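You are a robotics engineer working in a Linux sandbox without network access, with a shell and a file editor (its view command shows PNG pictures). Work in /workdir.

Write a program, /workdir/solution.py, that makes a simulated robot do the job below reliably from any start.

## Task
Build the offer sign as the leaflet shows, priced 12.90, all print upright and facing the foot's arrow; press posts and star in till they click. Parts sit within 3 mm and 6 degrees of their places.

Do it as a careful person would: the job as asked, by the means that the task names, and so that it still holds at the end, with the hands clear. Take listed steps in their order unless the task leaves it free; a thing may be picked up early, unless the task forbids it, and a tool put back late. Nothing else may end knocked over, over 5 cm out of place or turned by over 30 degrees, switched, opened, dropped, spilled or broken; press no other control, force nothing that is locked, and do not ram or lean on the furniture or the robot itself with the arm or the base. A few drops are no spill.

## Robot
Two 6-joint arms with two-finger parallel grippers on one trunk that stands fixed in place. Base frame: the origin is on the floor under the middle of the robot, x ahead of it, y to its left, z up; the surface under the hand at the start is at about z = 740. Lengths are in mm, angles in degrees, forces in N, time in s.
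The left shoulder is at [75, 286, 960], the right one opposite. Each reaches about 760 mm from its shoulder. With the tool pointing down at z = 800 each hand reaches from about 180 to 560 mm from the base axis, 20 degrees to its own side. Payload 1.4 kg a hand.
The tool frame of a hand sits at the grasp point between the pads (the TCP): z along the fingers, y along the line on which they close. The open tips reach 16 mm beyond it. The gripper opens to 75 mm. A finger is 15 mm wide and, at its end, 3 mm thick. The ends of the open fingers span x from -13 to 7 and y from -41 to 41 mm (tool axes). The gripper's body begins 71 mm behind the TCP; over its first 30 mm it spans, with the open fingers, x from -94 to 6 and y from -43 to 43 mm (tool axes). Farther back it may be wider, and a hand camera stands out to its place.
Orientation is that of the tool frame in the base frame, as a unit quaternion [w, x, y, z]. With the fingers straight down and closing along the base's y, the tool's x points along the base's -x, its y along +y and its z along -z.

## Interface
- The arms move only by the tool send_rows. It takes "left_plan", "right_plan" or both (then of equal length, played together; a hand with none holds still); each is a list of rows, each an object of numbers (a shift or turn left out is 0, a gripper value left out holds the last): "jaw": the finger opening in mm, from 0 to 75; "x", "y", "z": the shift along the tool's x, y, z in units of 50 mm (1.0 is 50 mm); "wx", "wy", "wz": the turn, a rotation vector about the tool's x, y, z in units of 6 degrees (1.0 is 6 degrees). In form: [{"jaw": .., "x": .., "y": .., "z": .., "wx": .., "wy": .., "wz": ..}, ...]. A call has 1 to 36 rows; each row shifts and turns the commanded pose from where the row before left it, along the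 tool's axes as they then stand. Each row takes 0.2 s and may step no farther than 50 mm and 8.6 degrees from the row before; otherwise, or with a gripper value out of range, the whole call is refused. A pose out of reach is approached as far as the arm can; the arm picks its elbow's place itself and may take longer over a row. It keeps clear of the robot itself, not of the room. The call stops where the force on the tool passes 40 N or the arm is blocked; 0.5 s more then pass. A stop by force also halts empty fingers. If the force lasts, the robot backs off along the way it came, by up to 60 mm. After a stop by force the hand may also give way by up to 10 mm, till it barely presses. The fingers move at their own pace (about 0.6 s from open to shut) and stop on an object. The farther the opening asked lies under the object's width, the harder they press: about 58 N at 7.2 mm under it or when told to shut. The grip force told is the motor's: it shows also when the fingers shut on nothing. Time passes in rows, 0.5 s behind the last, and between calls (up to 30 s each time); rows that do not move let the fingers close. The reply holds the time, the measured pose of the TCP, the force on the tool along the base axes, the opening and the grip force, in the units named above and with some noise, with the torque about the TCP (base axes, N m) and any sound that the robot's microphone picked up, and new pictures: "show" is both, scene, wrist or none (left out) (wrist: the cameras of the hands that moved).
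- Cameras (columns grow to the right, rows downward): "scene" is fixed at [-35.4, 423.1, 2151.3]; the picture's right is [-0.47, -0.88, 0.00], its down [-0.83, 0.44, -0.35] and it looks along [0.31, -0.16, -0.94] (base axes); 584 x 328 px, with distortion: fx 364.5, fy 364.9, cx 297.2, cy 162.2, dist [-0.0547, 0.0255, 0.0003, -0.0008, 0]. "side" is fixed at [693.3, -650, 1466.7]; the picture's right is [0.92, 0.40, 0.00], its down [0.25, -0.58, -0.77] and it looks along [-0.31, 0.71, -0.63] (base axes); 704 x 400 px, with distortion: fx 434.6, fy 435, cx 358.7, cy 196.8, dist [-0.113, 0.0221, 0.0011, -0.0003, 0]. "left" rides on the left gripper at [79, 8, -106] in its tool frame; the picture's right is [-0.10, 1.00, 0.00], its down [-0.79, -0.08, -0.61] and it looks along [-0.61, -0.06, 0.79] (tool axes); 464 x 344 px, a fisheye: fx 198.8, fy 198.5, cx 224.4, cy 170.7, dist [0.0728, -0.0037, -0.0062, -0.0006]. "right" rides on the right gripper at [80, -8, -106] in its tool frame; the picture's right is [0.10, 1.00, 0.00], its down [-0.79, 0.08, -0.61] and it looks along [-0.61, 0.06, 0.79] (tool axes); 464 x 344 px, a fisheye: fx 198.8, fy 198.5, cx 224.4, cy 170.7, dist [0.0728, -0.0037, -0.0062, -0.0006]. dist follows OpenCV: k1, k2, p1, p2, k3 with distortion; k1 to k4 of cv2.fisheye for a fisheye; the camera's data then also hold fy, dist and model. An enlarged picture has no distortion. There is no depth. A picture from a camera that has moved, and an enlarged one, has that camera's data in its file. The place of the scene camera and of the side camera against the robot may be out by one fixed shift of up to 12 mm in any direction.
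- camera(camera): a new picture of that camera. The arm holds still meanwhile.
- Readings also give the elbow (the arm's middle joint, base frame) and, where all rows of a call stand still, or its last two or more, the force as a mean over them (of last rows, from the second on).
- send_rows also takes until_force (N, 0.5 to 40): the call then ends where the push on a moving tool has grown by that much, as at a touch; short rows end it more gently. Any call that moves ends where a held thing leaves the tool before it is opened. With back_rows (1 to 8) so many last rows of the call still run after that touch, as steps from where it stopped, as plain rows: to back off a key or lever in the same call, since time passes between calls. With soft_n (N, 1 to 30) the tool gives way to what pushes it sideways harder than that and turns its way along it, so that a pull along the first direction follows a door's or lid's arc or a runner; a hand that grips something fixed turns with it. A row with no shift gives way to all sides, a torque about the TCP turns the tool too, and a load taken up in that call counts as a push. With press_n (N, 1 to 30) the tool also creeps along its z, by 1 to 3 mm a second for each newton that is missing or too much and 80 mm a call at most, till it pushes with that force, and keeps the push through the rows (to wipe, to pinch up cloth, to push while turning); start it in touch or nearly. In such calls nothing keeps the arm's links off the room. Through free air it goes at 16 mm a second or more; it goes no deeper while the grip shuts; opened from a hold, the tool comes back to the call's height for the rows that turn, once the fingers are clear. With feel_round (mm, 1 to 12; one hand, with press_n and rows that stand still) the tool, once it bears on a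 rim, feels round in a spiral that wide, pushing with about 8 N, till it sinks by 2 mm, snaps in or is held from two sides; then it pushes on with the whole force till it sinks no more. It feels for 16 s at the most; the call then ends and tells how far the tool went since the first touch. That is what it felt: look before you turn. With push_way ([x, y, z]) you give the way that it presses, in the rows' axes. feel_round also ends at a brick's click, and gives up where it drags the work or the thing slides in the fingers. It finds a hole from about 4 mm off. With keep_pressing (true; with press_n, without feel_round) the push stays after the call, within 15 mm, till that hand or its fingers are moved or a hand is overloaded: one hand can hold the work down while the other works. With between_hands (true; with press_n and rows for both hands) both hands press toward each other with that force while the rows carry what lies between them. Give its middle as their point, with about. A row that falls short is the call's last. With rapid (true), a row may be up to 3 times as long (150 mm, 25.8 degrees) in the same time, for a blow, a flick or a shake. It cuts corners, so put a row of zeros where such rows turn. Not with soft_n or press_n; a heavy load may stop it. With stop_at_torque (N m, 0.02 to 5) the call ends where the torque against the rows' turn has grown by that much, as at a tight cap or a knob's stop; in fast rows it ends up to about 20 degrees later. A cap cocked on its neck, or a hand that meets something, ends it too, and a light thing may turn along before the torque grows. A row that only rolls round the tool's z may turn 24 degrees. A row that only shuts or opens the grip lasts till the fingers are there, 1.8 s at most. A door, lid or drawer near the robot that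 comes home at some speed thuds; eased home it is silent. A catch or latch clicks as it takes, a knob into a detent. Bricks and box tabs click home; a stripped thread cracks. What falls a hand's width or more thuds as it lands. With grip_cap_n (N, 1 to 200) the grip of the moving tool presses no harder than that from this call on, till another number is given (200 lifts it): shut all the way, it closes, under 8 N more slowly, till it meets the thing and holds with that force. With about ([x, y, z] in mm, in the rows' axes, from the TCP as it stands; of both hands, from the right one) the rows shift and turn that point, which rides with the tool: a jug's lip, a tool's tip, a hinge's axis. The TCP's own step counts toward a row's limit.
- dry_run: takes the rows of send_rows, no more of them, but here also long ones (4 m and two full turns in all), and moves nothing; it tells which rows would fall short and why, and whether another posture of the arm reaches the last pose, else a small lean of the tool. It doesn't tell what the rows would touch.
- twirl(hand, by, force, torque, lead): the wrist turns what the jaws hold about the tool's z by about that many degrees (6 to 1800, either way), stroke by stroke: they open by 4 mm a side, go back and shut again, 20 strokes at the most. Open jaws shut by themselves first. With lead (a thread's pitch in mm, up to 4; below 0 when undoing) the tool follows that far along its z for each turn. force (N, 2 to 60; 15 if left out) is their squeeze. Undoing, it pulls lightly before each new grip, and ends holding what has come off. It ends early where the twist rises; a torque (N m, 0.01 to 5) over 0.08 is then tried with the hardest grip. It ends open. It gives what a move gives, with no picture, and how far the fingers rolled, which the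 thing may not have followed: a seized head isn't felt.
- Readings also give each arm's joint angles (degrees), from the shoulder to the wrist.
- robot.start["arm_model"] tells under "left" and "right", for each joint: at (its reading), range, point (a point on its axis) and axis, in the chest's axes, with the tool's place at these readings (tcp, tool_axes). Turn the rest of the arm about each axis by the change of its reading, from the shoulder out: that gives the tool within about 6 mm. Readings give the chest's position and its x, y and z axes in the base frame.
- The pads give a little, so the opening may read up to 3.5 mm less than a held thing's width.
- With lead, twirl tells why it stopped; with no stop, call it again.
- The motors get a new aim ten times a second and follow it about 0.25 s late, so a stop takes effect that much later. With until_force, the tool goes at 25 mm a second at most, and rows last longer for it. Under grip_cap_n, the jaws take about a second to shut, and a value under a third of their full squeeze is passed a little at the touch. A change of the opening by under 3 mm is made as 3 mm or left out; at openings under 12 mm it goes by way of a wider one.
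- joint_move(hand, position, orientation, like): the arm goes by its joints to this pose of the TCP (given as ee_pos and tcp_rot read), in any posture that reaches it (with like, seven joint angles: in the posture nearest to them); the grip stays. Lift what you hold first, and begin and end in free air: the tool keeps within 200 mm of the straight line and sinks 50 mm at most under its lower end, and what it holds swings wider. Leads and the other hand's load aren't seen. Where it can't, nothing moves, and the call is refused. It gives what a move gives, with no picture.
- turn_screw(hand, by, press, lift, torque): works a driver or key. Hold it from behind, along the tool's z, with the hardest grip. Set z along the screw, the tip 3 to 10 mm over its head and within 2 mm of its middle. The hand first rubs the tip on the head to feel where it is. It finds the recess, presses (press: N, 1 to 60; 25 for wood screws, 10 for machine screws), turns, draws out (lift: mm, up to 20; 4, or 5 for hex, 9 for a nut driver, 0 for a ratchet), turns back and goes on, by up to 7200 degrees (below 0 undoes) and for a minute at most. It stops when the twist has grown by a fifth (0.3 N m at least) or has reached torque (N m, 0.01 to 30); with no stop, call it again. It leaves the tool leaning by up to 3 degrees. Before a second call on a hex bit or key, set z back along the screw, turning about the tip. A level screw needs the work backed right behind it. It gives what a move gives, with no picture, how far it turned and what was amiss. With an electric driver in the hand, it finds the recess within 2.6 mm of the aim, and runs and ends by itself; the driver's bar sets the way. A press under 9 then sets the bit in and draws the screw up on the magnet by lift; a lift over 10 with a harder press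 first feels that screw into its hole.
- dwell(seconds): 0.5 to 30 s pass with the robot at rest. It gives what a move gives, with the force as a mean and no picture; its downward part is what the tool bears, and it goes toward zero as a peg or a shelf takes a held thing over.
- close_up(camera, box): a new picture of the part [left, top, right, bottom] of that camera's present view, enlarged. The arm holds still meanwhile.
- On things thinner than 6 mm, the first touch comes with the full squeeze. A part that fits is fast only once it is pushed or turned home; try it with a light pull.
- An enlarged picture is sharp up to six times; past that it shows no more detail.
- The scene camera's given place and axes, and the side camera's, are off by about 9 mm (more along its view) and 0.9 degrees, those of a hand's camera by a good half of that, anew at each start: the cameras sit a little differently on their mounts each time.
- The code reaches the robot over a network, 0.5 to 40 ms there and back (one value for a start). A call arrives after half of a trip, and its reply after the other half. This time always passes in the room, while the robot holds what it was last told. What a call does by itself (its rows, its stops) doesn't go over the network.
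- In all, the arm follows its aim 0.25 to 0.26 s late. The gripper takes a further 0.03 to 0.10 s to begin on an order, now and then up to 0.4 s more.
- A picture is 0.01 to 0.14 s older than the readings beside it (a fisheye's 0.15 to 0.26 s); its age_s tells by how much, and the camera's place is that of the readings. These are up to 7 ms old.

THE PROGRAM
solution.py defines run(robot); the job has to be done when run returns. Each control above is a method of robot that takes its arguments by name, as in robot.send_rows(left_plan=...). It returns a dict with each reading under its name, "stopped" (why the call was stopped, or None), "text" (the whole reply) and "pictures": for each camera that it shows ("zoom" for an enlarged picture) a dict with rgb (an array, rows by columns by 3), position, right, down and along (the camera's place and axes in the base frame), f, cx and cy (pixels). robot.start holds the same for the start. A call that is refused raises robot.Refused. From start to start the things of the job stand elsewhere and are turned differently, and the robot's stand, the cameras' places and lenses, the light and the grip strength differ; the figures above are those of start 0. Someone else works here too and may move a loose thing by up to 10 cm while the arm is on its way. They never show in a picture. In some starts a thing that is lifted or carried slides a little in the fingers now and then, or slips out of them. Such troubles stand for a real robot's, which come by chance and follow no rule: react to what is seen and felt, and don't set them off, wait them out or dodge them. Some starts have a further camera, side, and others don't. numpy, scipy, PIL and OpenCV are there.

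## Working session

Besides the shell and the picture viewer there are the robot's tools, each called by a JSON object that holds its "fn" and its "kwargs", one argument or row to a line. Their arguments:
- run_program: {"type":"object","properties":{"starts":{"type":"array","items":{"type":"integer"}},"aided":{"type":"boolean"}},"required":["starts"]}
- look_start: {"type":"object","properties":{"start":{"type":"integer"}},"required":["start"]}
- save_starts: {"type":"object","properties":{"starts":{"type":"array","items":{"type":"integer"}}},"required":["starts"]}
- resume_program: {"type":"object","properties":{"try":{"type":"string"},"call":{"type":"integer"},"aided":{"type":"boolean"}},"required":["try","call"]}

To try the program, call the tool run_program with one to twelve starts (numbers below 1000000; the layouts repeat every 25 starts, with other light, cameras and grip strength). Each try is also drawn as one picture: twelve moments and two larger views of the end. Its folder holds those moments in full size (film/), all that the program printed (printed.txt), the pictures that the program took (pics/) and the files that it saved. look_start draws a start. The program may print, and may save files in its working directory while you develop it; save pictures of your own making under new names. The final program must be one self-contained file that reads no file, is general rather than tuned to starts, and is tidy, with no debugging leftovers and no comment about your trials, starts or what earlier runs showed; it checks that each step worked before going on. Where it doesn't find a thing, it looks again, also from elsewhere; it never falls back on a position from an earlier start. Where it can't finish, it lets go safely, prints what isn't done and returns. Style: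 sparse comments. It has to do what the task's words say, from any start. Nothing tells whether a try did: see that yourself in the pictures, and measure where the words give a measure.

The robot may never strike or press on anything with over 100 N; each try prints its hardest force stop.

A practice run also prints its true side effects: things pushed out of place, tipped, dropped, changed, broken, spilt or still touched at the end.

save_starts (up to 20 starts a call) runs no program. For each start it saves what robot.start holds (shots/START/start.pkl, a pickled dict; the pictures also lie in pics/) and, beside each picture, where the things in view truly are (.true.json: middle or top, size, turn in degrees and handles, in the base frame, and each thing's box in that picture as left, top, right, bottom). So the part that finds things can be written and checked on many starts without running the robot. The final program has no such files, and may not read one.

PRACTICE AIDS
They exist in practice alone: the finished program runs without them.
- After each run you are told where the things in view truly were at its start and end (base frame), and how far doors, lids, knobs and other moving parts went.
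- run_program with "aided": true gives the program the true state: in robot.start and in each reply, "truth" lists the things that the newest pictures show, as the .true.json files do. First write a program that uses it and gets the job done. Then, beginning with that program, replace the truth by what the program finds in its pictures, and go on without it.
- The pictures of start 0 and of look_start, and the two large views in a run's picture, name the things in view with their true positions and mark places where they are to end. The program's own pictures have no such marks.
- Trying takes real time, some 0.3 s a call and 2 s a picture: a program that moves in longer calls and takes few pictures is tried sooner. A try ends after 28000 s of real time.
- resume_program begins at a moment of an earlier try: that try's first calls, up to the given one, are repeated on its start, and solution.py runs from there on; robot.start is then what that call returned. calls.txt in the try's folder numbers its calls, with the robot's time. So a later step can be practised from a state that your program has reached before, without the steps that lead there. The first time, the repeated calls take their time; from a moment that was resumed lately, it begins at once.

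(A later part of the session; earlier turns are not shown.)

```bash
cd /workdir && cat src/d_find.py src/e_arm.py
```

```text
# ---------------------------------------------------------------- finding things on the table

CELL = 4.0
GRID = np.stack(np.meshgrid(np.arange(0, 1100, CELL), np.arange(-720, 840, CELL), indexing='ij'), axis=-1)
RIM = 65


def inset(outline, P):
    """How far inside a convex outline points lie."""
    return -(P[..., :2] @ outline[:, :2].T + outline[:, 2]).max(-1)


class Plan:
    """Pictures redrawn as maps of the table: at a given height, from -1 (not that colour) to 1, or 0 if unseen."""

    def __init__(self, views, hands):
        self.views, self.layers, self.clear = views, {}, []
        for view in views:
            uv = np.stack(np.meshgrid(*[np.arange(0, n, 4) for n in view.size]), axis=-1)
            free = np.isinf(cast(view.camera.pose[:3, 3], view.rays(uv.reshape(-1, 2)), hands)[0])
            free = cv2.erode(free.reshape(uv.shape[:2]).astype(np.float32), np.ones((5, 5)))
            self.clear.append(cv2.resize(free, tuple(view.size.tolist())))

    def layer(self, colour, height):
        if (colour, height) not in self.layers:
            total, seen = 0, 0
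            for view, clear in zip(self.views, self.clear):
                uv, depth = view.project(np.dstack([GRID, np.full(GRID.shape[:2], TABLE + height)]))
                uv = np.clip(uv, -9, 999)
                weight = (view.inside(uv) & (depth > 20)) * sample(clear, uv)
                total, seen = total + weight * (2 * sample(view.mask(colour), uv) - 1), seen + weight
            self.layers[colour, height] = cv2.GaussianBlur((total / np.maximum(seen, 1)).astype(np.float32), (0, 0), 0.7)
        return self.layers[colour, height]

    def table(self):
        """The outline of as much of the table as is in view."""
        teal = cv2.erode((self.layer('table', 0) > 0.5).astype(np.uint8), np.ones((3, 3)))
        count, labels, stats, _ = cv2.connectedComponentsWithStats(teal)
        areas = stats[1:, cv2.CC_STAT_AREA]
        if count < 2 or areas.max() < 400:
            raise Trouble('the table is not in view')
        hull = ConvexHull(GRID[np.isin(labels, 1 + np.flatnonzero(areas > 0.2 * areas.max()))]).equations
        return hull - [0, 0, CELL]

    def candidates(self, family, others, within=None):
        """The best poses, clear of other things, for a thing and the parts that stand in it; with their scores."""
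        spots = [(colour, apply(inv(family[0].pose) @ f.pose, p)) for f in family for colour, p in f.shape.spots]
        colours = [colour for colour, _ in spots]
        weights = np.array([colours.count(c) ** -0.5 for c in colours])
        layers = [self.layer(c, round(p[2] / 10) * 10) * np.float32(w) for (c, p), w in zip(spots, weights / weights.sum())]
        places, yaws = GRID[RIM // 2:-RIM // 2, RIM // 2:-RIM // 2], np.arange(0, 360, 4)
        rows, columns = places.shape[:2]
        layers, scores = [np.pad(layer, RIM) for layer in layers], np.zeros((len(yaws), rows, columns), np.float32)
        for score, yaw in zip(scores, yaws):
            offsets = np.rint(apply(turn(z=yaw), [p for _, p in spots])[:, :2] / CELL).astype(int) + RIM + RIM // 2
            for layer, (i, j) in zip(layers, offsets):
                score += layer[i:i + rows, j:j + columns]
        scores[:, inset(self.table(), places) < 5] = -1
        for other in others:
            scores[:, np.all(np.abs(apply(inv(other.pose), np.dstack([places, np.full((rows, columns), TABLE)]))
                                    - other.shape.boxes[0][0])[..., :2] < other.shape.boxes[0][1][:2] + 6, axis=2)] = -1
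        if within:
            scores[:, np.linalg.norm(places - family[0].pose[:2, 3], axis=2) > within] = -1
        found = []
        for _ in range(4):
            k, i, j = np.unravel_index(scores.argmax(), scores.shape)
            found.append((float(scores[k, i, j]), flat(*places[i, j], yaws[k])))
            scores[np.abs(wrap(yaws - yaws[k])) < 40, max(i - 15, 0):i + 15, max(j - 15, 0):j + 15] = -1
        return found

    def find(self, family, others, within=None):
        """The candidate that colours and fitted edges bear out best, or None."""
        thing, before, best = family[0], family[0].local, (0.9, None)
        found = self.candidates(family, others, within)
        for score, thing.local in found:
            if score > max(found[0][0] - 0.4, 0.25):
                belief = Belief()
                belief.loosen(thing, (5, 5, 0, 0, 0, 2.5))
                rating = score + Fit(belief, [(view, family) for view in self.views], family, 150).support(*family)
                if rating > best[0]:
                    best = rating, thing.local
        thing.local = before
        return best[1]


# how dark a tile is, on a grid of 4 mm from its top left
FIGURES = {'0': '0045300 0674740 1820480 2810391 3810391 2810391 1830581 0575841 0145311',
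           '1': '0026300 0589500 0419500 0008500 0007500 0007500 0007500 1558752 1344442',
           '2': '0145400 0763770 1410380 0000770 0016820 0177100 1771000 3986662 2444442',
           '5': '0455550 0974440 0940000 0856620 1653571 0000273 1310272 1664661 0144310',
           '7': '0554451 0444581 0000560 0003810 0008500 0039200 0068000 1186000 1143100',
           '9': '0156400 1874850 3910490 3810381 1643561 0143361 0210460 1554630 0244200'}


def read_figure(view, face):
    """The figure printed on a tile at this pose, or None."""
    x, z = np.meshgrid(np.arange(-15.5, 16), np.arange(57.5, 18, -1))
    dark = -sample(view.tone[..., 0], view.project(apply(face, np.dstack([x, 0 * x - 2.5, z])))[0])
    patches = [dark[i:i + 36, j:j + 28].reshape(9, 4, 7, 4).mean((1, 3)).ravel() for i in range(5) for j in range(5)]
    glyphs = [[int(c) for c in glyph.replace(' ', '')] for glyph in FIGURES.values()]
    match = np.corrcoef(glyphs, patches)[:len(glyphs), len(glyphs):].max(1)
    return list(FIGURES)[match.argmax()] if match.max() > 0.88 and np.ptp(dark) > 15 else None
# ---------------------------------------------------------------- the arms

LINKS = [((0, 0, 0), 2), ((20, 0, 0), 1), ((0, 0, 264), 1), ((-60, 0, 245), 1), ((0, 0, 74), 0), ((0, 0, 0), 2)]
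GRASP_POINT = shift(44, 0, 166.5)
LOW, HIGH = np.array([-100, -70, 24, -85, -84, -115]), np.array([100, 110, 160, 85, 84, 115])
STIFFNESS = np.array([80, 80, 80, 10, 10, 10]) * DEG
FRICTION = np.array([0.3, 0.75, 0.45, 0.5, 0.5, 0.35])
GIVE = np.array([0.08, 0.09, 0.05, 0.06, 0.06, 0.06])  # the share of a joint's strain that the motor does not read
JOINT_DOUBT = (0.5, 1.0, 1.0, 2.5, 1.6, 3.0)
PLAY = np.array([1.0, 1.0, 1.0, 0.3, 0.3, 0.25])


def spin(axis, angles):
    M = np.tile(np.eye(4), np.shape(angles) + (1, 1))
    i, j = (axis + 1) % 3, (axis + 2) % 3
    M[..., i, i] = M[..., j, j] = np.cos(angles * DEG)
    M[..., j, i], M[..., i, j] = np.sin(angles * DEG), -np.sin(angles * DEG)
    return M


def forward(base, q):
    """The poses of the six links and of the tool, for one posture or many."""
    poses = [base]
    for k, (offset, axis) in enumerate(LINKS):
        poses.append(poses[-1] @ shift(*offset) @ spin(axis, q[..., k]))
    return poses[1:] + [poses[-1] @ GRASP_POINT]


def inverse(base, G):
    """The posture for one tool pose or many; out of reach, the elbow comes out below its range."""
    W = inv(base) @ G @ inv(GRASP_POINT)
    heading = np.arctan2(W[..., 1, 3], W[..., 0, 3]) / DEG
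    W = spin(2, -heading) @ W
    lean = np.arctan2(W[..., 0, 2], W[..., 2, 2]) % (2 * np.pi)
    out, up = W[..., 0, 3] - 20 - 74 * np.sin(lean), W[..., 2, 3] - 74 * np.cos(lean)
    upper, lower = 264, np.hypot(60, 245)
    bend = np.arccos(np.clip((out ** 2 + up ** 2 - upper ** 2 - lower ** 2) / (2 * upper * lower), -1, 1))
    shoulder = np.arctan2(out, up) - np.arctan2(lower * np.sin(bend), upper + lower * np.cos(bend))
    elbow = bend + np.arctan2(60, 245)
    wrist = lean - shoulder - elbow, -np.arcsin(W[..., 1, 2]), np.arctan2(W[..., 1, 0], W[..., 1, 1])
    return np.stack([heading * DEG, shoulder, elbow, *wrist], axis=-1) / DEG


def sag(q):
    """How far the joints give under the arm's weight beyond what the motors read."""
    a = q * DEG
    lean = a[..., 1:4].sum(-1)
    return np.stack([0 * lean, 0.65 * np.sin(a[..., 1]), 0 * lean, 0.85 * np.sin(lean),
                     0.3 * np.sin(a[..., 4]) * np.cos(lean), 0 * lean], axis=-1)


def room(q):
    """Degrees left to the nearest joint limit."""
    return np.minimum(q - LOW, HIGH - q).min(-1)


def beads(a, b, radius, gap=None):
    count = int(np.ceil(norm(np.subtract(b, a)) / (gap or radius))) + 1
    return np.c_[np.linspace(a, b, count), np.full(count, radius)]


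@functools.lru_cache(64)
def hand_beads(opening):
    """Balls that fill the hand, in the tool's axes."""
    rows = [(14, -8, 1.8), (8, -12, 2.2), (1, -17, 2.8), (-7, -24, 3.5), (-16, -32, 5), (-27, -44, 7.5), (-40, -66, 10.5), (-54, -92, 13)]
    balls = [beads((-44, 0, -105), (-44, 0, -165), 31), beads((-82, 0, -100), (-82, 0, -115), 17),
             beads((0, 0, -118), (75, 0, -118), 9, 14), [(88, 4, -118, 19), (88, -4, -118, 19)]]
    for side in (1, -1):
        for z, back, r in rows:
            y = side * (opening / 2 + r + np.clip(-z / 9 - 1, 0, 3))
            balls.append(beads((5.5 - r, y, z), (back + r, y, z), r, max(1.5 * r, 5.5)))
        for y in np.linspace(6, max(opening / 2 + 10, 28), 3):
            balls.append(beads((-9, side * y, -77), (-79, side * y, -77), 17, 24))
    return np.concatenate(balls)


SHOULDER = beads((0, 0, 0), (0, 0, 90), 48)
LINK_BEADS = {1: beads((0, 0, 130), (0, 0, 264), 44), 2: beads((-45, 0, 20), (-60, 0, 245), 42),
              3: np.array([(0, 0, 30, 45), (-45, 0, 45, 36), (-50, 0, 74, 38)], float)}


@functools.cache
def part_beads(shape):
    balls = []
    for middle, half in shape.boxes:
        r = min(half.min(), 12)
        axes = [np.linspace(r - h, h - r, int(np.ceil((h - r) / 7)) + 1) for h in half]
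        balls += [(*(middle + p), r) for p in itertools.product(*axes)]
    return np.array(balls)


def read_pose(reply, side):
    w, x, y, z = reply[side + '_tcp_rot']
    return pose(reply[side + '_ee_pos'], Rotation.from_quat([x, y, z, w]).as_matrix())


def camera_pose(picture):
    axes = np.array([picture['right'], picture['down'], picture['along']], float).T
    return pose(picture['position'], Rotation.from_matrix(axes).as_matrix())


class Arm:
    """One arm: its readings, the chain of frames that tells where the hand truly is, and its motion."""

    def __init__(self, cell, side):
        self.cell, self.side, self.held, self.weight = cell, side, None, 0.0
        self.mirror = np.array([1, 1, 1, 1, 1, 1] if side == 'left' else [-1, 1, 1, 1, -1, -1])
        start, belief = cell.robot.start, cell.belief
        chest = pose(start['chest position'], np.array(start['chest axes'], float).T)
        self.base = chest @ shift(*start['arm_model'][side]['point'][0][:2])
        self.root, self.joints = Frame('root', self.base), []
        belief.loosen(self.root, (11, 5, 5, 0, 0, 0))
        for (offset, axis), doubt in zip(LINKS, JOINT_DOUBT):
            self.joints.append(Frame('joint', shift(*offset), parent=([self.root] + self.joints)[-1]))
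            belief.loosen(self.joints[-1], np.eye(6)[3 + axis] * doubt)
        self.hand = Frame('hand', GRASP_POINT, PALM, self.joints[-1])
        self.fingers = [Frame('finger', np.eye(4), shape, self.hand) for shape in FINGERS]
        self.aim = read_pose(start, side)
        self.lens = start['pictures'][side]
        self.camera = Frame(side, inv(self.aim) @ camera_pose(self.lens), parent=self.hand)
        belief.loosen(self.camera, (4, 4, 4, 0.4, 0.4, 0.4))
        self.q, self.angles, self.bias, self.lost = np.zeros(6), np.zeros(6), np.zeros(6), True
        self.read(start)

    def read(self, reply):
        self.reading = read_pose(reply, self.side)
        self.opening, self.force = reply[self.side + '_gripper_width'], np.array(reply[self.side + '_ft_force'])
        q = inverse(self.base, self.reading)
        travel = max(np.abs(q - self.q).max() - 0.25, 0)
        self.q = q
        angles = q + sag(q) - (0 if self.lost else GIVE * (self.lead() - self.bias))
        for joint, (_, axis), change in zip(self.joints, LINKS, angles - self.angles):
            joint.local = joint.local @ spin(axis, change)
        self.angles = angles
        keep = np.exp(-travel / 20)
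        self.hand.local = blend(GRASP_POINT, self.hand.local, keep)
        self.cell.belief.loosen(self.hand, PLAY * np.sqrt(1 - keep ** 2), keep)
        for finger, side in zip(self.fingers, (1, -1)):
            finger.local = shift(y=side * self.opening / 2)

    def offsets(self):
        return np.array([rotvec(joint.local[:3, :3] @ spin(axis, -angle)[:3, :3])[axis]
                         for joint, (_, axis), angle in zip(self.joints, LINKS, self.q + sag(self.q))])

    def links(self, q):
        poses = forward(self.root.local, q + sag(q) + self.offsets())
        return poses[:6] + [poses[5] @ self.hand.local]

    def posture(self, G):
        """The readings at which the hand truly lies at G."""
        q = inverse(self.root.local, G @ inv(self.hand.local) @ GRASP_POINT) - self.offsets()
        return q - sag(q)

    def balls(self, q, opening=None, load=None, shoulder=False):
        """Middles and radii of balls that fill the arm, and a load (shape, pose in the hand), in each posture."""
        groups = {**LINK_BEADS, 6: hand_beads(self.opening if opening is None else opening)}
        if shoulder:
            groups[1] = np.r_[SHOULDER, groups[1]]
        if load:
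            balls = part_beads(load[0])
            groups[6] = np.r_[groups[6], np.c_[apply(load[1], balls[:, :3]), balls[:, 3]]]
        links = self.links(np.atleast_2d(q))
        middles = [spread(links[k], balls) for k, balls in groups.items()]
        return np.concatenate(middles, axis=1).astype(np.float32), np.concatenate([b[:, 3] for b in groups.values()])

    def load(self):
        return (self.held.shape, self.held.local) if self.held else None

    def lead(self):
        return inverse(self.base, self.aim) - self.q

    def strain(self, force, point, torque=(0, 0, 0), q=None):
        """How far the aim must lead each joint for the hand to exert a force at a point."""
        links = self.links(self.q if q is None else q)
        return np.stack([(M[..., :3, axis] * (cross(point - M[..., :3, 3], np.asarray(force, float)) / 1000 + torque)).sum(-1)
                         for M, (_, axis) in zip(links, LINKS)], axis=-1) / STIFFNESS

    def hang(self, q):
        """How far the aim must lead for the arm and its load to rest in a posture."""
        if not self.weight:
            return self.bias
        middle = spread(self.links(q)[-1] @ self.held.local, self.held.shape.boxes[0][0][None])[..., 0, :]
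        return self.bias + self.strain(self.weight * EZ, middle, q=q)

    def at_rest(self):
        return forward(self.base, np.clip(self.q + self.hang(self.q), LOW - 2, HIGH + 2))[-1]

    def resync(self):
        """Rows go on from the commanded pose; a joint move to where the hand is makes that pose known."""
        self.aim = self.at_rest()
        x, y, z, w = Rotation.from_matrix(self.aim[:3, :3]).as_quat()
        try:
            self.cell.call('joint_move', hand=self.side, position=self.aim[:3, 3].tolist(), orientation=[w, x, y, z])
        except self.cell.robot.Refused:
            self.aim = self.reading
        self.lost = False

    def send(self, aims, jaw=None):
        """Plays joint aims, one to a row; the jaws move once the hand is under way."""
        if self.lost:
            self.resync()
        rows, units = [], np.array([50, 50, 50, 6, 6, 6])
        for goal in forward(self.base, np.clip(aims, LOW - [0, 0, 2.5, 2.5, 2.5, 2.5], HIGH + 2.5))[-1]:
            d = delta(self.aim, goal)
            for left in range(int(max(norm(d[:3]) / 48, norm(d[3:]) / 8.3)) + 1, 0, -1):
                d = np.round(delta(self.aim, goal) / left / units, 3)
                rows.append(dict(zip(('x', 'y', 'z', 'wx', 'wy', 'wz'), d.tolist())))
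                self.aim = self.aim @ nudge(d * units)
        if jaw is not None:
            rows[(len(rows) - 1) // 3]['jaw'] = float(jaw)
        for k in range(0, len(rows), 36):
            reply = self.cell.call('send_rows', **{self.side + '_plan': rows[k:k + 36]})
            short = max(map(float, re.findall(r'short by ([\d.]+) mm', reply['text'])), default=0)
            self.lost = bool(reply['stopped']) or short > 0
            if self.lost:
                self.aim = self.at_rest()
            if reply['stopped'] or short > 15 or self.lost and k + 36 < len(rows) or 'the other arm' in reply['text']:
                raise Trouble(f"the {self.side} arm was stopped: {reply['stopped'] or 'out of reach'}")

    def hold(self, rows=1, jaw=None):
        self.send([self.q + self.lead()] * rows, jaw)

    def play(self, points, strains=0, rest=1, jaw=None):
        """Goes through joint readings, one to a row; the aim leads by the joints' friction and by these strains."""
        leads = [np.clip(self.lead() - self.hang(self.q), -FRICTION, FRICTION)]
        for change in np.diff(points, axis=0, prepend=[self.q]):
            leads.append(np.clip(leads[-1] + 3 * change, -FRICTION, FRICTION))
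        aims = list(points + self.hang(points) + leads[1:] + strains)
        self.send(aims + aims[-1:] * rest, jaw)
        return leads[-1]

    def follow(self, path, speed=32.0, rest=1, jaw=None, free=True):
        """Goes through joint readings, easing in and out; in free air it learns how far the joints hang."""
        Q = np.vstack([self.q, path])
        Q = np.concatenate([np.linspace(a, b, 2 + int(np.abs(b - a).max()))[k > 0:] for k, (a, b) in enumerate(zip(Q, Q[1:]))])
        tips = forward(self.base, Q)[-1][:, :3, 3]
        lengths = np.maximum(np.linalg.norm(np.diff(tips, axis=0), axis=1), 5 * np.abs(np.diff(Q, axis=0)).max(1))
        way = np.r_[0, np.cumsum(lengths + 1e-6)]
        count = int(way[-1] / speed + np.sqrt(way[-1] / 12)) + 1
        pace = np.minimum(np.minimum(np.arange(count) + 1, count - np.arange(count)), 4)
        points = np.stack([np.interp(np.cumsum(pace) / pace.sum() * way[-1], way, Q[:, k]) for k in range(6)], axis=1)
        lead = self.play(points, 0, rest, jaw)
        moved = free * (np.abs(lead) > 0.99 * FRICTION) & (np.abs(Q[-1] - Q[0]) > 1.5)
        self.bias = np.clip(self.bias + np.clip(0.5 * (Q[-1] - self.q), -1, 1) * moved, -4, 4)

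    def bear(self, strain, rows=3, rest=1):
        """Brings the aim's lead to this strain, from where the joints now stand."""
        aims = list(np.linspace(self.q + self.lead(), self.q + self.hang(self.q) + strain, rows + 1)[1:])
        self.send(aims + aims[-1:] * rest)

    def can_bear(self, strain):
        """An aim that leads by more than this is taken for a blocked arm."""
        here, there = forward(self.base, np.array([self.q, self.q + strain]))[-1]
        return np.abs(strain).max() < 12.4 and norm((there - here)[:3, 3]) < 105

    def relax(self):
        self.bear(0, 2 + int(np.abs(self.lead()).max() / 4))
        self.bear(0, 1)
```

```bash
cd /workdir && cat src/f_cell.py src/h_job.py
```

```text
# ---------------------------------------------------------------- the work place: pictures, clearance, routes

def lens_curve(lens):
    """Distances from the axis in a pinhole picture and, for each, in this camera's own."""
    k = lens['dist']
    if lens.get('model') == 'fisheye':
        t = np.linspace(0, 1.45, 300)
        return np.tan(t), t * np.polyval([k[3], k[2], k[1], k[0], 1], t ** 2)
    r = np.linspace(0, 1.2, 300)
    return r, r * np.polyval([k[1], k[0], 1], r ** 2)


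def rescale(xy, source, target):
    r = np.linalg.norm(xy, axis=-1, keepdims=True) + 1e-9
    return xy / r * np.interp(r, source, target)


def zoom_box(lens, points, least):
    """The box of the camera's picture whose enlargement shows these points (in the camera's axes)."""
    xy = np.clip(points[:, :2] / np.maximum(points[:, 2:], 10), -1.5, 1.5)
    middle, half = (xy.max(0) + xy.min(0)) / 2, np.maximum(np.ptp(xy, axis=0) / 2, least)
    want = np.array([middle - half, middle + half])
    straight, bent = lens_curve(lens)
    centre, size = np.array([lens['cx'], lens['cy']]), np.array(lens['rgb'].shape[1::-1])
    box = rescale(want, straight, bent)
    for _ in range(6):
        got = rescale(np.array(list(itertools.product(*box.T))), bent, straight)
        box = box + rescale(want, straight, bent) - rescale(np.array([got.min(0), got.max(0)]), straight, bent)
    low, high = box * lens['f'] + centre
    low = np.clip(np.floor(low), 0, size - 12)
    return [int(v) for v in (*low, *np.clip(np.ceil(high), low + 12, size))]


def around(point, radius):
    return np.asarray(point, float) + radius * np.r_[np.eye(3), -np.eye(3)]


def outline(*frames):
    return np.concatenate([apply(f.pose, np.concatenate(f.shape.corners)) for f in frames])


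def box_gap(P, M, boxes):
    local = apply(inv(M), P).astype(np.float32)
    gaps = []
    for middle, half in boxes:
        x, y, z = (np.abs(local - middle.astype(np.float32)) - half.astype(np.float32)).T
        outside = np.sqrt(np.maximum(x, 0) ** 2 + np.maximum(y, 0) ** 2 + np.maximum(z, 0) ** 2)
        gaps.append(outside + np.minimum(np.maximum(np.maximum(x, y), z), 0))
    return np.min(gaps, axis=0)


def gaps(P, r, things, reach=60, floor=TABLE):
    """For each set of balls, the room between them and the table and things; the larger balls get a wider berth."""
    points = P.reshape(-1, 3).astype(np.float32)
    gap = points[:, 2] - floor
    for thing in things:
        corners = outline(thing)
        near = np.flatnonzero(np.all((points > corners.min(0) - reach - 50) & (points < corners.max(0) + reach + 50), axis=1))
        if len(near):
            gap[near] = np.minimum(gap[near], box_gap(points[near], thing.pose, thing.shape.boxes))
    return np.minimum((gap.reshape(P.shape[:-1]) - np.where(r > 12.5, r * 1.2, r)).min(-1), reach)


def hand_gaps(poses, opening, things, least=0):
    balls = hand_beads(opening)
    balls = balls[balls[:, 3] > least]
    return gaps(spread(poses, balls), balls[:, 3], things, 15)


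def apart(P, r, Q, s):
    """For each set of balls, the least gap to any of the other sets."""
    mine, theirs = [(radii > 7) | (np.arange(len(radii)) % 6 == 0) for radii in (r, s)]
    between = cdist(P[:, mine].reshape(-1, 3), Q[:, theirs].reshape(-1, 3)) - np.tile(s[theirs], len(Q))
    return (between.min(1).reshape(len(P), -1) - r[mine]).min(1) - 12


STAND = Frame('stand', np.eye(4), Shape().block(-130, 164, -500, 500, 600, 861).block(-130, 125, -400, 400, 861, 895)
              .block(-200, 10, -70, 70, 895, 1800))
WALLS = Shape().block(0, 200, -2000, 200, 0, 2000).block(-1000, 200, 0, 200, 0, 2000)  # behind the table and at its left end
PARKS = np.array([[92, -30, 100, 82, 0, 0], [92, -30, 100, 82, 0, 90], [60, -30, 100, 82, 0, 0], [30, -30, 100, 82, 0, 0]])


class Cell:
    """The robot and what is known to stand round it."""

    def __init__(self, robot):
        self.robot, self.belief, self.things, self.clicks = robot, Belief(), [], 0
        self.rng, self.walls = np.random.default_rng(1), Frame('walls', shift(850, 560), WALLS)
        self.left, self.right = self.arms = Arm(self, 'left'), Arm(self, 'right')
        self.lens = robot.start['pictures']['scene']
        self.camera = Frame('scene', camera_pose(self.lens))
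        self.belief.loosen(self.camera, (9, 9, 12, 0.9, 0.9, 0.9))

    def call(self, name, **arguments):
        reply = getattr(self.robot, name)(**arguments)
        if 'left_ee_pos' in reply:
            for arm in self.arms:
                arm.read(reply)
        self.clicks += any(sound in str(reply.get('heard')) for sound in ('snap', 'click'))
        return reply

    def other(self, arm):
        return self.left if arm is self.right else self.right

    def hands(self):
        return [f for arm in self.arms for f in (arm.hand, *arm.fingers)]

    def family(self, thing):
        return [thing] + [t for t in self.things if thing in t.chain()[1:]]

    def without(self, *things):
        return [t for t in self.things if t not in things]

    def picture(self, eye, points):
        """An enlarged view of these points, from a hand's camera or (with the cell as eye) from the scene camera."""
        box = zoom_box(eye.lens, apply(inv(eye.camera.pose), points), 0.08 if eye is self else 0.17)
        return View(self.call('close_up', camera=eye.camera.name, box=box)['pictures']['zoom'], eye.camera)

    def fit(self, jobs, tries=500):
        return Fit(self.belief, jobs, self.things + self.hands(), tries)

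    def clearance(self, arm, q, opening=None, load=None, things=None, alone=False):
        """For each posture, the room round the arm and its load; alone: once the other arm is parked."""
        P, r = arm.balls(q, opening, load)
        gap = gaps(P, r, (self.without(arm.held) if things is None else things) + [STAND, self.walls])
        upper, hand = arm.links(np.atleast_2d(q))[1], (r > 12.5) & (r < 35)
        spine = np.concatenate([spread(upper, beads((0, 0, 0), (0, 0, 180), 30)), upper[:, None, :3, 3] - [0, 0, 40]], axis=1)
        gap = np.minimum(gap, (np.linalg.norm(P[:, hand, None] - spine[:, None], axis=-1).min(2) - r[hand]).min(1) - 50)
        other = self.other(arm)
        if alone:
            return np.minimum(gap, apart(P, r, *other.balls(PARKS[0] * other.mirror, shoulder=True)))
        return np.minimum(gap, apart(*arm.balls(q, opening, load, True), *other.balls(other.q, shoulder=True)))

    def route(self, arm, goal, opening=None, margin=22):
        """Postures that lead to the goal clear of everything, or None."""
        def space(q):
            return self.clearance(arm, q, opening, arm.load())

        def distance(a, b):
            return np.linalg.norm((a - b) * [7, 7, 5, 3, 3, 2], axis=-1)

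        ends = np.array([arm.q, goal])
        tight = np.minimum(space(ends), margin) - 1.5
        if tight[1] < -6 or room(goal) < -5:
            return None

        def free(a, b):
            q = np.linspace(a, b, int(distance(a, b) / 14) + 2)
            return np.all(space(q) > np.minimum((tight[:, None] + margin / 150 * distance(q, ends[:, None])).min(0), margin))

        if free(*ends):
            return [goal]
        hands = arm.links(ends)[-1]
        raised = np.concatenate([arm.posture(shift(z=z) @ hands) for z in (30, 60, 100, 150)])
        for count in (150, 500):
            mix = self.rng.uniform(0, 1, (count, 1))
            loose = ends[0] * mix + ends[1] * (1 - mix) + self.rng.normal([0, -14, -4, -8, 0, 0], [14, 18, 18, 22, 18, 18], (count, 6))
            loose = np.clip(loose, LOW, HIGH)
            nodes = np.r_[ends, raised[room(raised) > -1], loose[space(loose) > margin]]
            cost, checked = distance(nodes[:, None], nodes) + 30, set()
            for _ in range(count):
                previous = dijkstra(cost, indices=1, return_predecessors=True)[1]
                path = [0]
                while path[-1] not in (1, -9999):
                    path.append(previous[path[-1]])
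                if path[-1] != 1:
                    break
                for a, b in zip(path, path[1:]):
                    if (a, b) not in checked and not free(nodes[a], nodes[b]):
                        cost[a, b] = cost[b, a] = 0
                        break
                    checked.add((a, b))
                else:
                    return list(nodes[path[1:]])
        return None

    def travel(self, arm, *goals, jaw=None):
        """Takes the arm to the first of these postures that it finds a way to."""
        arm.resync()
        for margin, goal in itertools.product((22, 10), goals):
            path = self.route(arm, goal, max(jaw or 0, arm.opening), margin)
            if path:
                return arm.follow(path, jaw=jaw, rest=2)
        raise Trouble(f'the {arm.side} arm found no free way')

    def glide(self, arm, G, speed=14.0, **options):
        """Moves the hand straight to a pose."""
        here = arm.hand.pose
        count = int(norm(delta(here, G)) / 8) + 1
        path = arm.posture(np.array([blend(here, G, t) for t in np.arange(1, count + 1) / count]))
        arm.follow(np.clip(path, LOW - 2, HIGH + 2), speed, **options)

    def settle(self, arm, G, tolerance=1.0, point=(0, 0, 0), tries=8):
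        """Nudges the joints until a point of the hand lies where it does at G; tells how far off it stays."""
        for attempt in range(tries + 1):
            miss = norm((apply(G, point) - apply(arm.hand.pose, point)) * [1, 1, 0.6])
            change = arm.posture(G) - arm.q
            if (miss < tolerance and np.abs(change[3:]).max() < 1.0) or attempt == tries:
                return miss
            hang = arm.hang(arm.q)
            lead = arm.lead() - hang
            slack = np.sign(change) * np.clip(0.7 * FRICTION - np.sign(change) * lead, 0, 1.2 * FRICTION)
            arm.send([arm.q + hang + np.clip(lead + 0.7 * change + slack * (np.abs(change) > 0.2), -2.5, 2.5)])

    def park(self, arm):
        goals = [q for q in PARKS * arm.mirror if self.clearance(arm, q, load=arm.load(), alone=True)[0] > 12]
        if not goals or np.abs(arm.q - goals[0]).max() > 5:
            self.travel(arm, *goals)

    def viewpoints(self, arm, points, ways, busy=None):
        """Postures, the best first, in which the camera sees the points from about one of these directions.

        busy: postures that the other arm is going to take."""
        middle, count = (points.max(0) + points.min(0)) / 2, 12000
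        ways = np.array(ways) / np.linalg.norm(ways, axis=1)[:, None]
        d = ways[self.rng.integers(len(ways), size=count)] + self.rng.normal(0, 0.5, (count, 3))
        d /= np.linalg.norm(d, axis=1)[:, None]
        stretch, askance = self.rng.uniform(1, 2.4, count), self.rng.uniform(-35, 35, count)
        side = cross(d, self.rng.normal(size=(count, 3)))
        side /= np.linalg.norm(side, axis=1)[:, None]
        C = np.tile(np.eye(4), (count, 1, 1))
        C[:, :3] = np.dstack([side, cross(side, d), -d, middle + d * stretch[:, None] * max(140, 0.7 * norm(np.ptp(points, axis=0)))])
        q = arm.posture(C @ spin(0, self.rng.uniform(-36, -12, count)) @ spin(1, askance) @ inv(arm.camera.local))
        merit = (d @ ways.T).max(1) - 0.2 * stretch - (askance / 90) ** 2 - np.abs(q - arm.q).sum(1) / 2000
        order = np.array([k for k in np.argsort(-merit) if room(q[k]) > 3 and d[k, 2] > 0.1], int)
        other, safe = self.other(arm), []
        Q, s = other.balls(other.q if busy is None else np.vstack([other.q, busy]), load=other.load(), shoulder=True)
        while len(order) and len(safe) < 30:
            batch, order = order[:80], order[80:]
            gap = self.clearance(arm, q[batch], load=arm.load(), alone=True)
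            gap = np.minimum(gap, apart(*arm.balls(q[batch], shoulder=True), Q, s))
            merit[batch] -= np.maximum(60 - gap, 0) / 100
            safe += list(batch[gap > 32])
        for k in safe:
            eye = C[k, :3, 3]
            length = np.linalg.norm(points - eye, axis=1)
            depth = cast(eye, (points - eye) / length[:, None], self.things + [other.hand, *other.fingers])[0]
            blocked = (cdist(np.linspace(eye, middle, 12), Q[0][s > 16]) - s[s > 16]).min() < 5
            merit[k] -= 0.7 * np.mean(depth < length - 25) + blocked
        return list(q[sorted(safe, key=lambda k: -merit[k])])

    def face(self, arm, points, ways, busy=None):
        """Takes the arm to a viewpoint, if it finds one."""
        for q in self.viewpoints(arm, points, ways, busy)[:3]:
            if self.route(arm, q):
                self.travel(arm, q)
                return True
        return False
# ---------------------------------------------------------------- keeping track of the things

PRICE = '1290'
NAME_Z, CASSETTE_Z, HEADER_Z, RAIL_Z = 34.0, 76.0, 152.0, SOCKET_FLOOR + POST_TOP
POCKET_FLOOR, SLOT_FLOOR = CASSETTE_Z + 8, RAIL_Z + 6
SURVEY = np.array([[-4, -9, 106, 63, 0, 0], [-30, 14, 72, 74, 14, 55], [-8, 3, 89, 72, -18, -58], [-36, 14, 80, 50, 0, -3]])
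BANDS = ((-520, -60), (-150, 300), (200, 720))
UNKNOWN = Frame('unknown', shift(z=TABLE), Shape().block(180, 900, -600, 700, 0, 215))
LOOSE, SEATED = np.array([1, 1, 0, 0, 0, 0.3]), np.array([0.4, 0.4, 0.3, 0.8, 0.5, 0.4])
WOBBLE = np.array([0, 0, 0, 1.5, 0, 0])  # of a tile in its slot


class Stock(Cell):
    def __init__(self, robot):
        super().__init__(robot)
        self.leaflet, self.foot = Frame('leaflet', np.eye(4), LEAFLET), Frame('foot', np.eye(4), FOOT)
        self.rail, self.cassette = Frame('top rail', np.eye(4), RAIL), Frame('price cassette', np.eye(4), CASSETTE)
        slats, tiles, posts = self.blocks = [Frame(name + ' block', np.eye(4), shape) for name, shape in
                                             (('slat', SLAT_BLOCK), ('tile', TILE_BLOCK), ('post', POST_BLOCK))]
        self.name, self.header, self.star = [Frame(name, shift(0, y, 8), shape, slats) for name, y, shape in
                                             (('name slat', 0, NAME), ('header slat', 55, HEADER), ('star', -55, STAR))]
        self.tiles = [Frame('tile', shift(x, y, 8), TILE, tiles) for y in (-32, 32) for x in (-70, 0, 70)]
        self.posts = [Frame('post', shift(x, 0, 8), POST, posts) for x in (-40, 40)]
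        self.missing = [self.leaflet, self.foot, *self.blocks, self.rail, self.cassette,
                        self.name, self.header, self.star, *self.tiles, *self.posts]
        for part in self.missing[7:]:
            self.belief.loosen(part, SEATED)
        self.things, self.table, self.seats, self.steps = [UNKNOWN], None, {}, []

    def overview(self):
        for arm in self.arms:
            self.park(arm)
        return [self.picture(self, np.array(list(itertools.product((180, 880), band, (TABLE, TABLE + 60))))) for band in BANDS]

    def panorama(self, arm):
        return self.picture(arm, apply(arm.camera.pose, [(-110, -110, 100), (110, 30, 100)]))

    def search(self, views):
        """Looks in these views for the things that are missing."""
        plan = Plan(views, self.hands())
        for thing in [t for t in self.missing if t.parent is None]:
            family = [t for t in self.missing if thing in t.chain()]
            found = plan.find(family, [t for t in self.without(UNKNOWN) if t.parent is None])
            if found is not None:
                either_way = thing in (self.cassette, self.rail, *self.blocks[1:])
                thing.local = found @ turn(z=180) if either_way and found[0, 1] < 0 else found
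                self.belief.loosen(thing, 40 * LOOSE, keep=0)
                self.things, self.missing = self.things + family, [t for t in self.missing if t not in family]
        if not self.missing:
            self.things = self.without(UNKNOWN)
        fit = self.fit([(view, self.without(UNKNOWN)) for view in views], tries=0)
        fit.accept()
        trace(fit, 'search')

    def tour(self, arm):
        """Lets a hand's camera see the table from several postures, which also shows where the hand truly is."""
        for q in SURVEY * arm.mirror:
            if self.route(arm, q):
                self.travel(arm, q)
                view = self.panorama(arm)
                fit = self.fit([(view, self.without(UNKNOWN))], 1500)
                trace(fit, 'tour')
                fit.accept() if fit.support(*self.things) > 0.3 else fit.undo()
                if self.missing:
                    self.search([view])
        self.park(arm)

    def survey(self):
        views = self.overview()
        self.search(views)
        for arm in self.arms:
            view = self.picture(arm, apply(arm.hand.pose, [(5, 62, -50), (5, -62, -50), (-30, 0, 35)]))
            fit = self.fit([(view, arm.fingers)], 1500)
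            trace(fit, 'mount')
            fit.accept()
            self.tour(arm)
        if self.missing:
            raise Trouble('not found: ' + ', '.join(t.name for t in self.missing))
        self.table = Plan(views, self.hands()).table()
        self.walls.local[:2, 3] = np.maximum(GRID[inset(self.table, GRID) > 0].max(0) - 10, self.walls.local[:2, 3])
        log('walls', self.walls.local[:2, 3])

    def take_stock(self):
        """Looks the table over, and searches anew for whatever has been moved."""
        views = self.overview()
        fit = self.fit([(view, self.things) for view in views], tries=0)
        trace(fit, 'stock')
        moved = [t for t in self.things if t.parent is None and fit.weakest(t) < 0.3]
        if not moved:
            return fit.accept()
        fit.undo()
        before = {t: planar(t.pose) for t in moved}
        self.missing = [part for thing in moved for part in self.family(thing)]
        self.things = self.without(*self.missing) + [UNKNOWN]
        try:
            self.search(views)
            for arm in self.arms:
                if self.missing and not arm.held:
                    self.tour(arm)
        finally:
            log('stock', [(t.name, t in self.missing, planar(t.pose) - p) for t, p in before.items()])
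            self.things, self.missing = self.without(UNKNOWN) + self.missing, []

    def read_tiles(self):
        """Which tile shows which figure."""
        block, figures = self.blocks[1], {}
        points = outline(*self.tiles)
        for way in ((0, -1, 1), (0.5, -1, 1.5), (-0.5, -1, 0.8)):
            for arm in sorted(self.arms, key=lambda arm: norm(arm.base[:3, 3] - block.pose[:3, 3])):
                if self.face(arm, points, [block.pose[:3, :3] @ way]):
                    view = self.picture(arm, points)
                    fit = self.fit([(view, self.family(block))])
                    trace(fit, 'tiles')
                    fit.accept()
                    figures.update({read_figure(view, tile.pose): tile for tile in self.tiles})
                    self.park(arm)
                    break
            if set(PRICE) <= set(figures):
                return figures
        raise Trouble('the figures of the price were not all found')

    def list_steps(self, figures):
        def both(x, z):
            return [shift(x, 0, z), shift(x, 0, z) @ turn(z=180)]

        sockets = both(-SOCKET_X, SOCKET_FLOOR) + both(SOCKET_X, SOCKET_FLOOR)
        built = [Frame('foot', flat(0, 0, 0), FOOT)] + [Frame('post', flat(0, 0, 0) @ seat, POST) for seat in sockets[::2]]
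        self.steps = [Step(post, POST_KIND, sockets, SOCKET_TOP, there) for post, there in zip(self.posts, (built[:1], built))]
        listed = [(self.name, SLAT_KIND, [shift(z=NAME_Z)], RAIL_Z), (self.cassette, CASSETTE_KIND, [shift(z=CASSETTE_Z)], RAIL_Z)]
        listed += [(figures[PRICE[k]], TILE_KIND, [shift(POCKETS[k], 0, POCKET_FLOOR)], CASSETTE_Z + POCKET_TOP) for k in (0, 3, 1, 2)]
        listed += [(self.header, SLAT_KIND, [shift(z=HEADER_Z)], RAIL_Z), (self.rail, RAIL_KIND, both(0, RAIL_Z), RAIL_Z + 12),
                   (self.star, STAR_KIND, [shift(z=SLOT_FLOOR)], RAIL_Z + 18)]
        for part, kind, seats, mouth in listed:
            self.steps.append(Step(part, kind, seats, mouth, built))
            built = built + [Frame(part.name, flat(0, 0, 0) @ seats[0], part.shape)]
```

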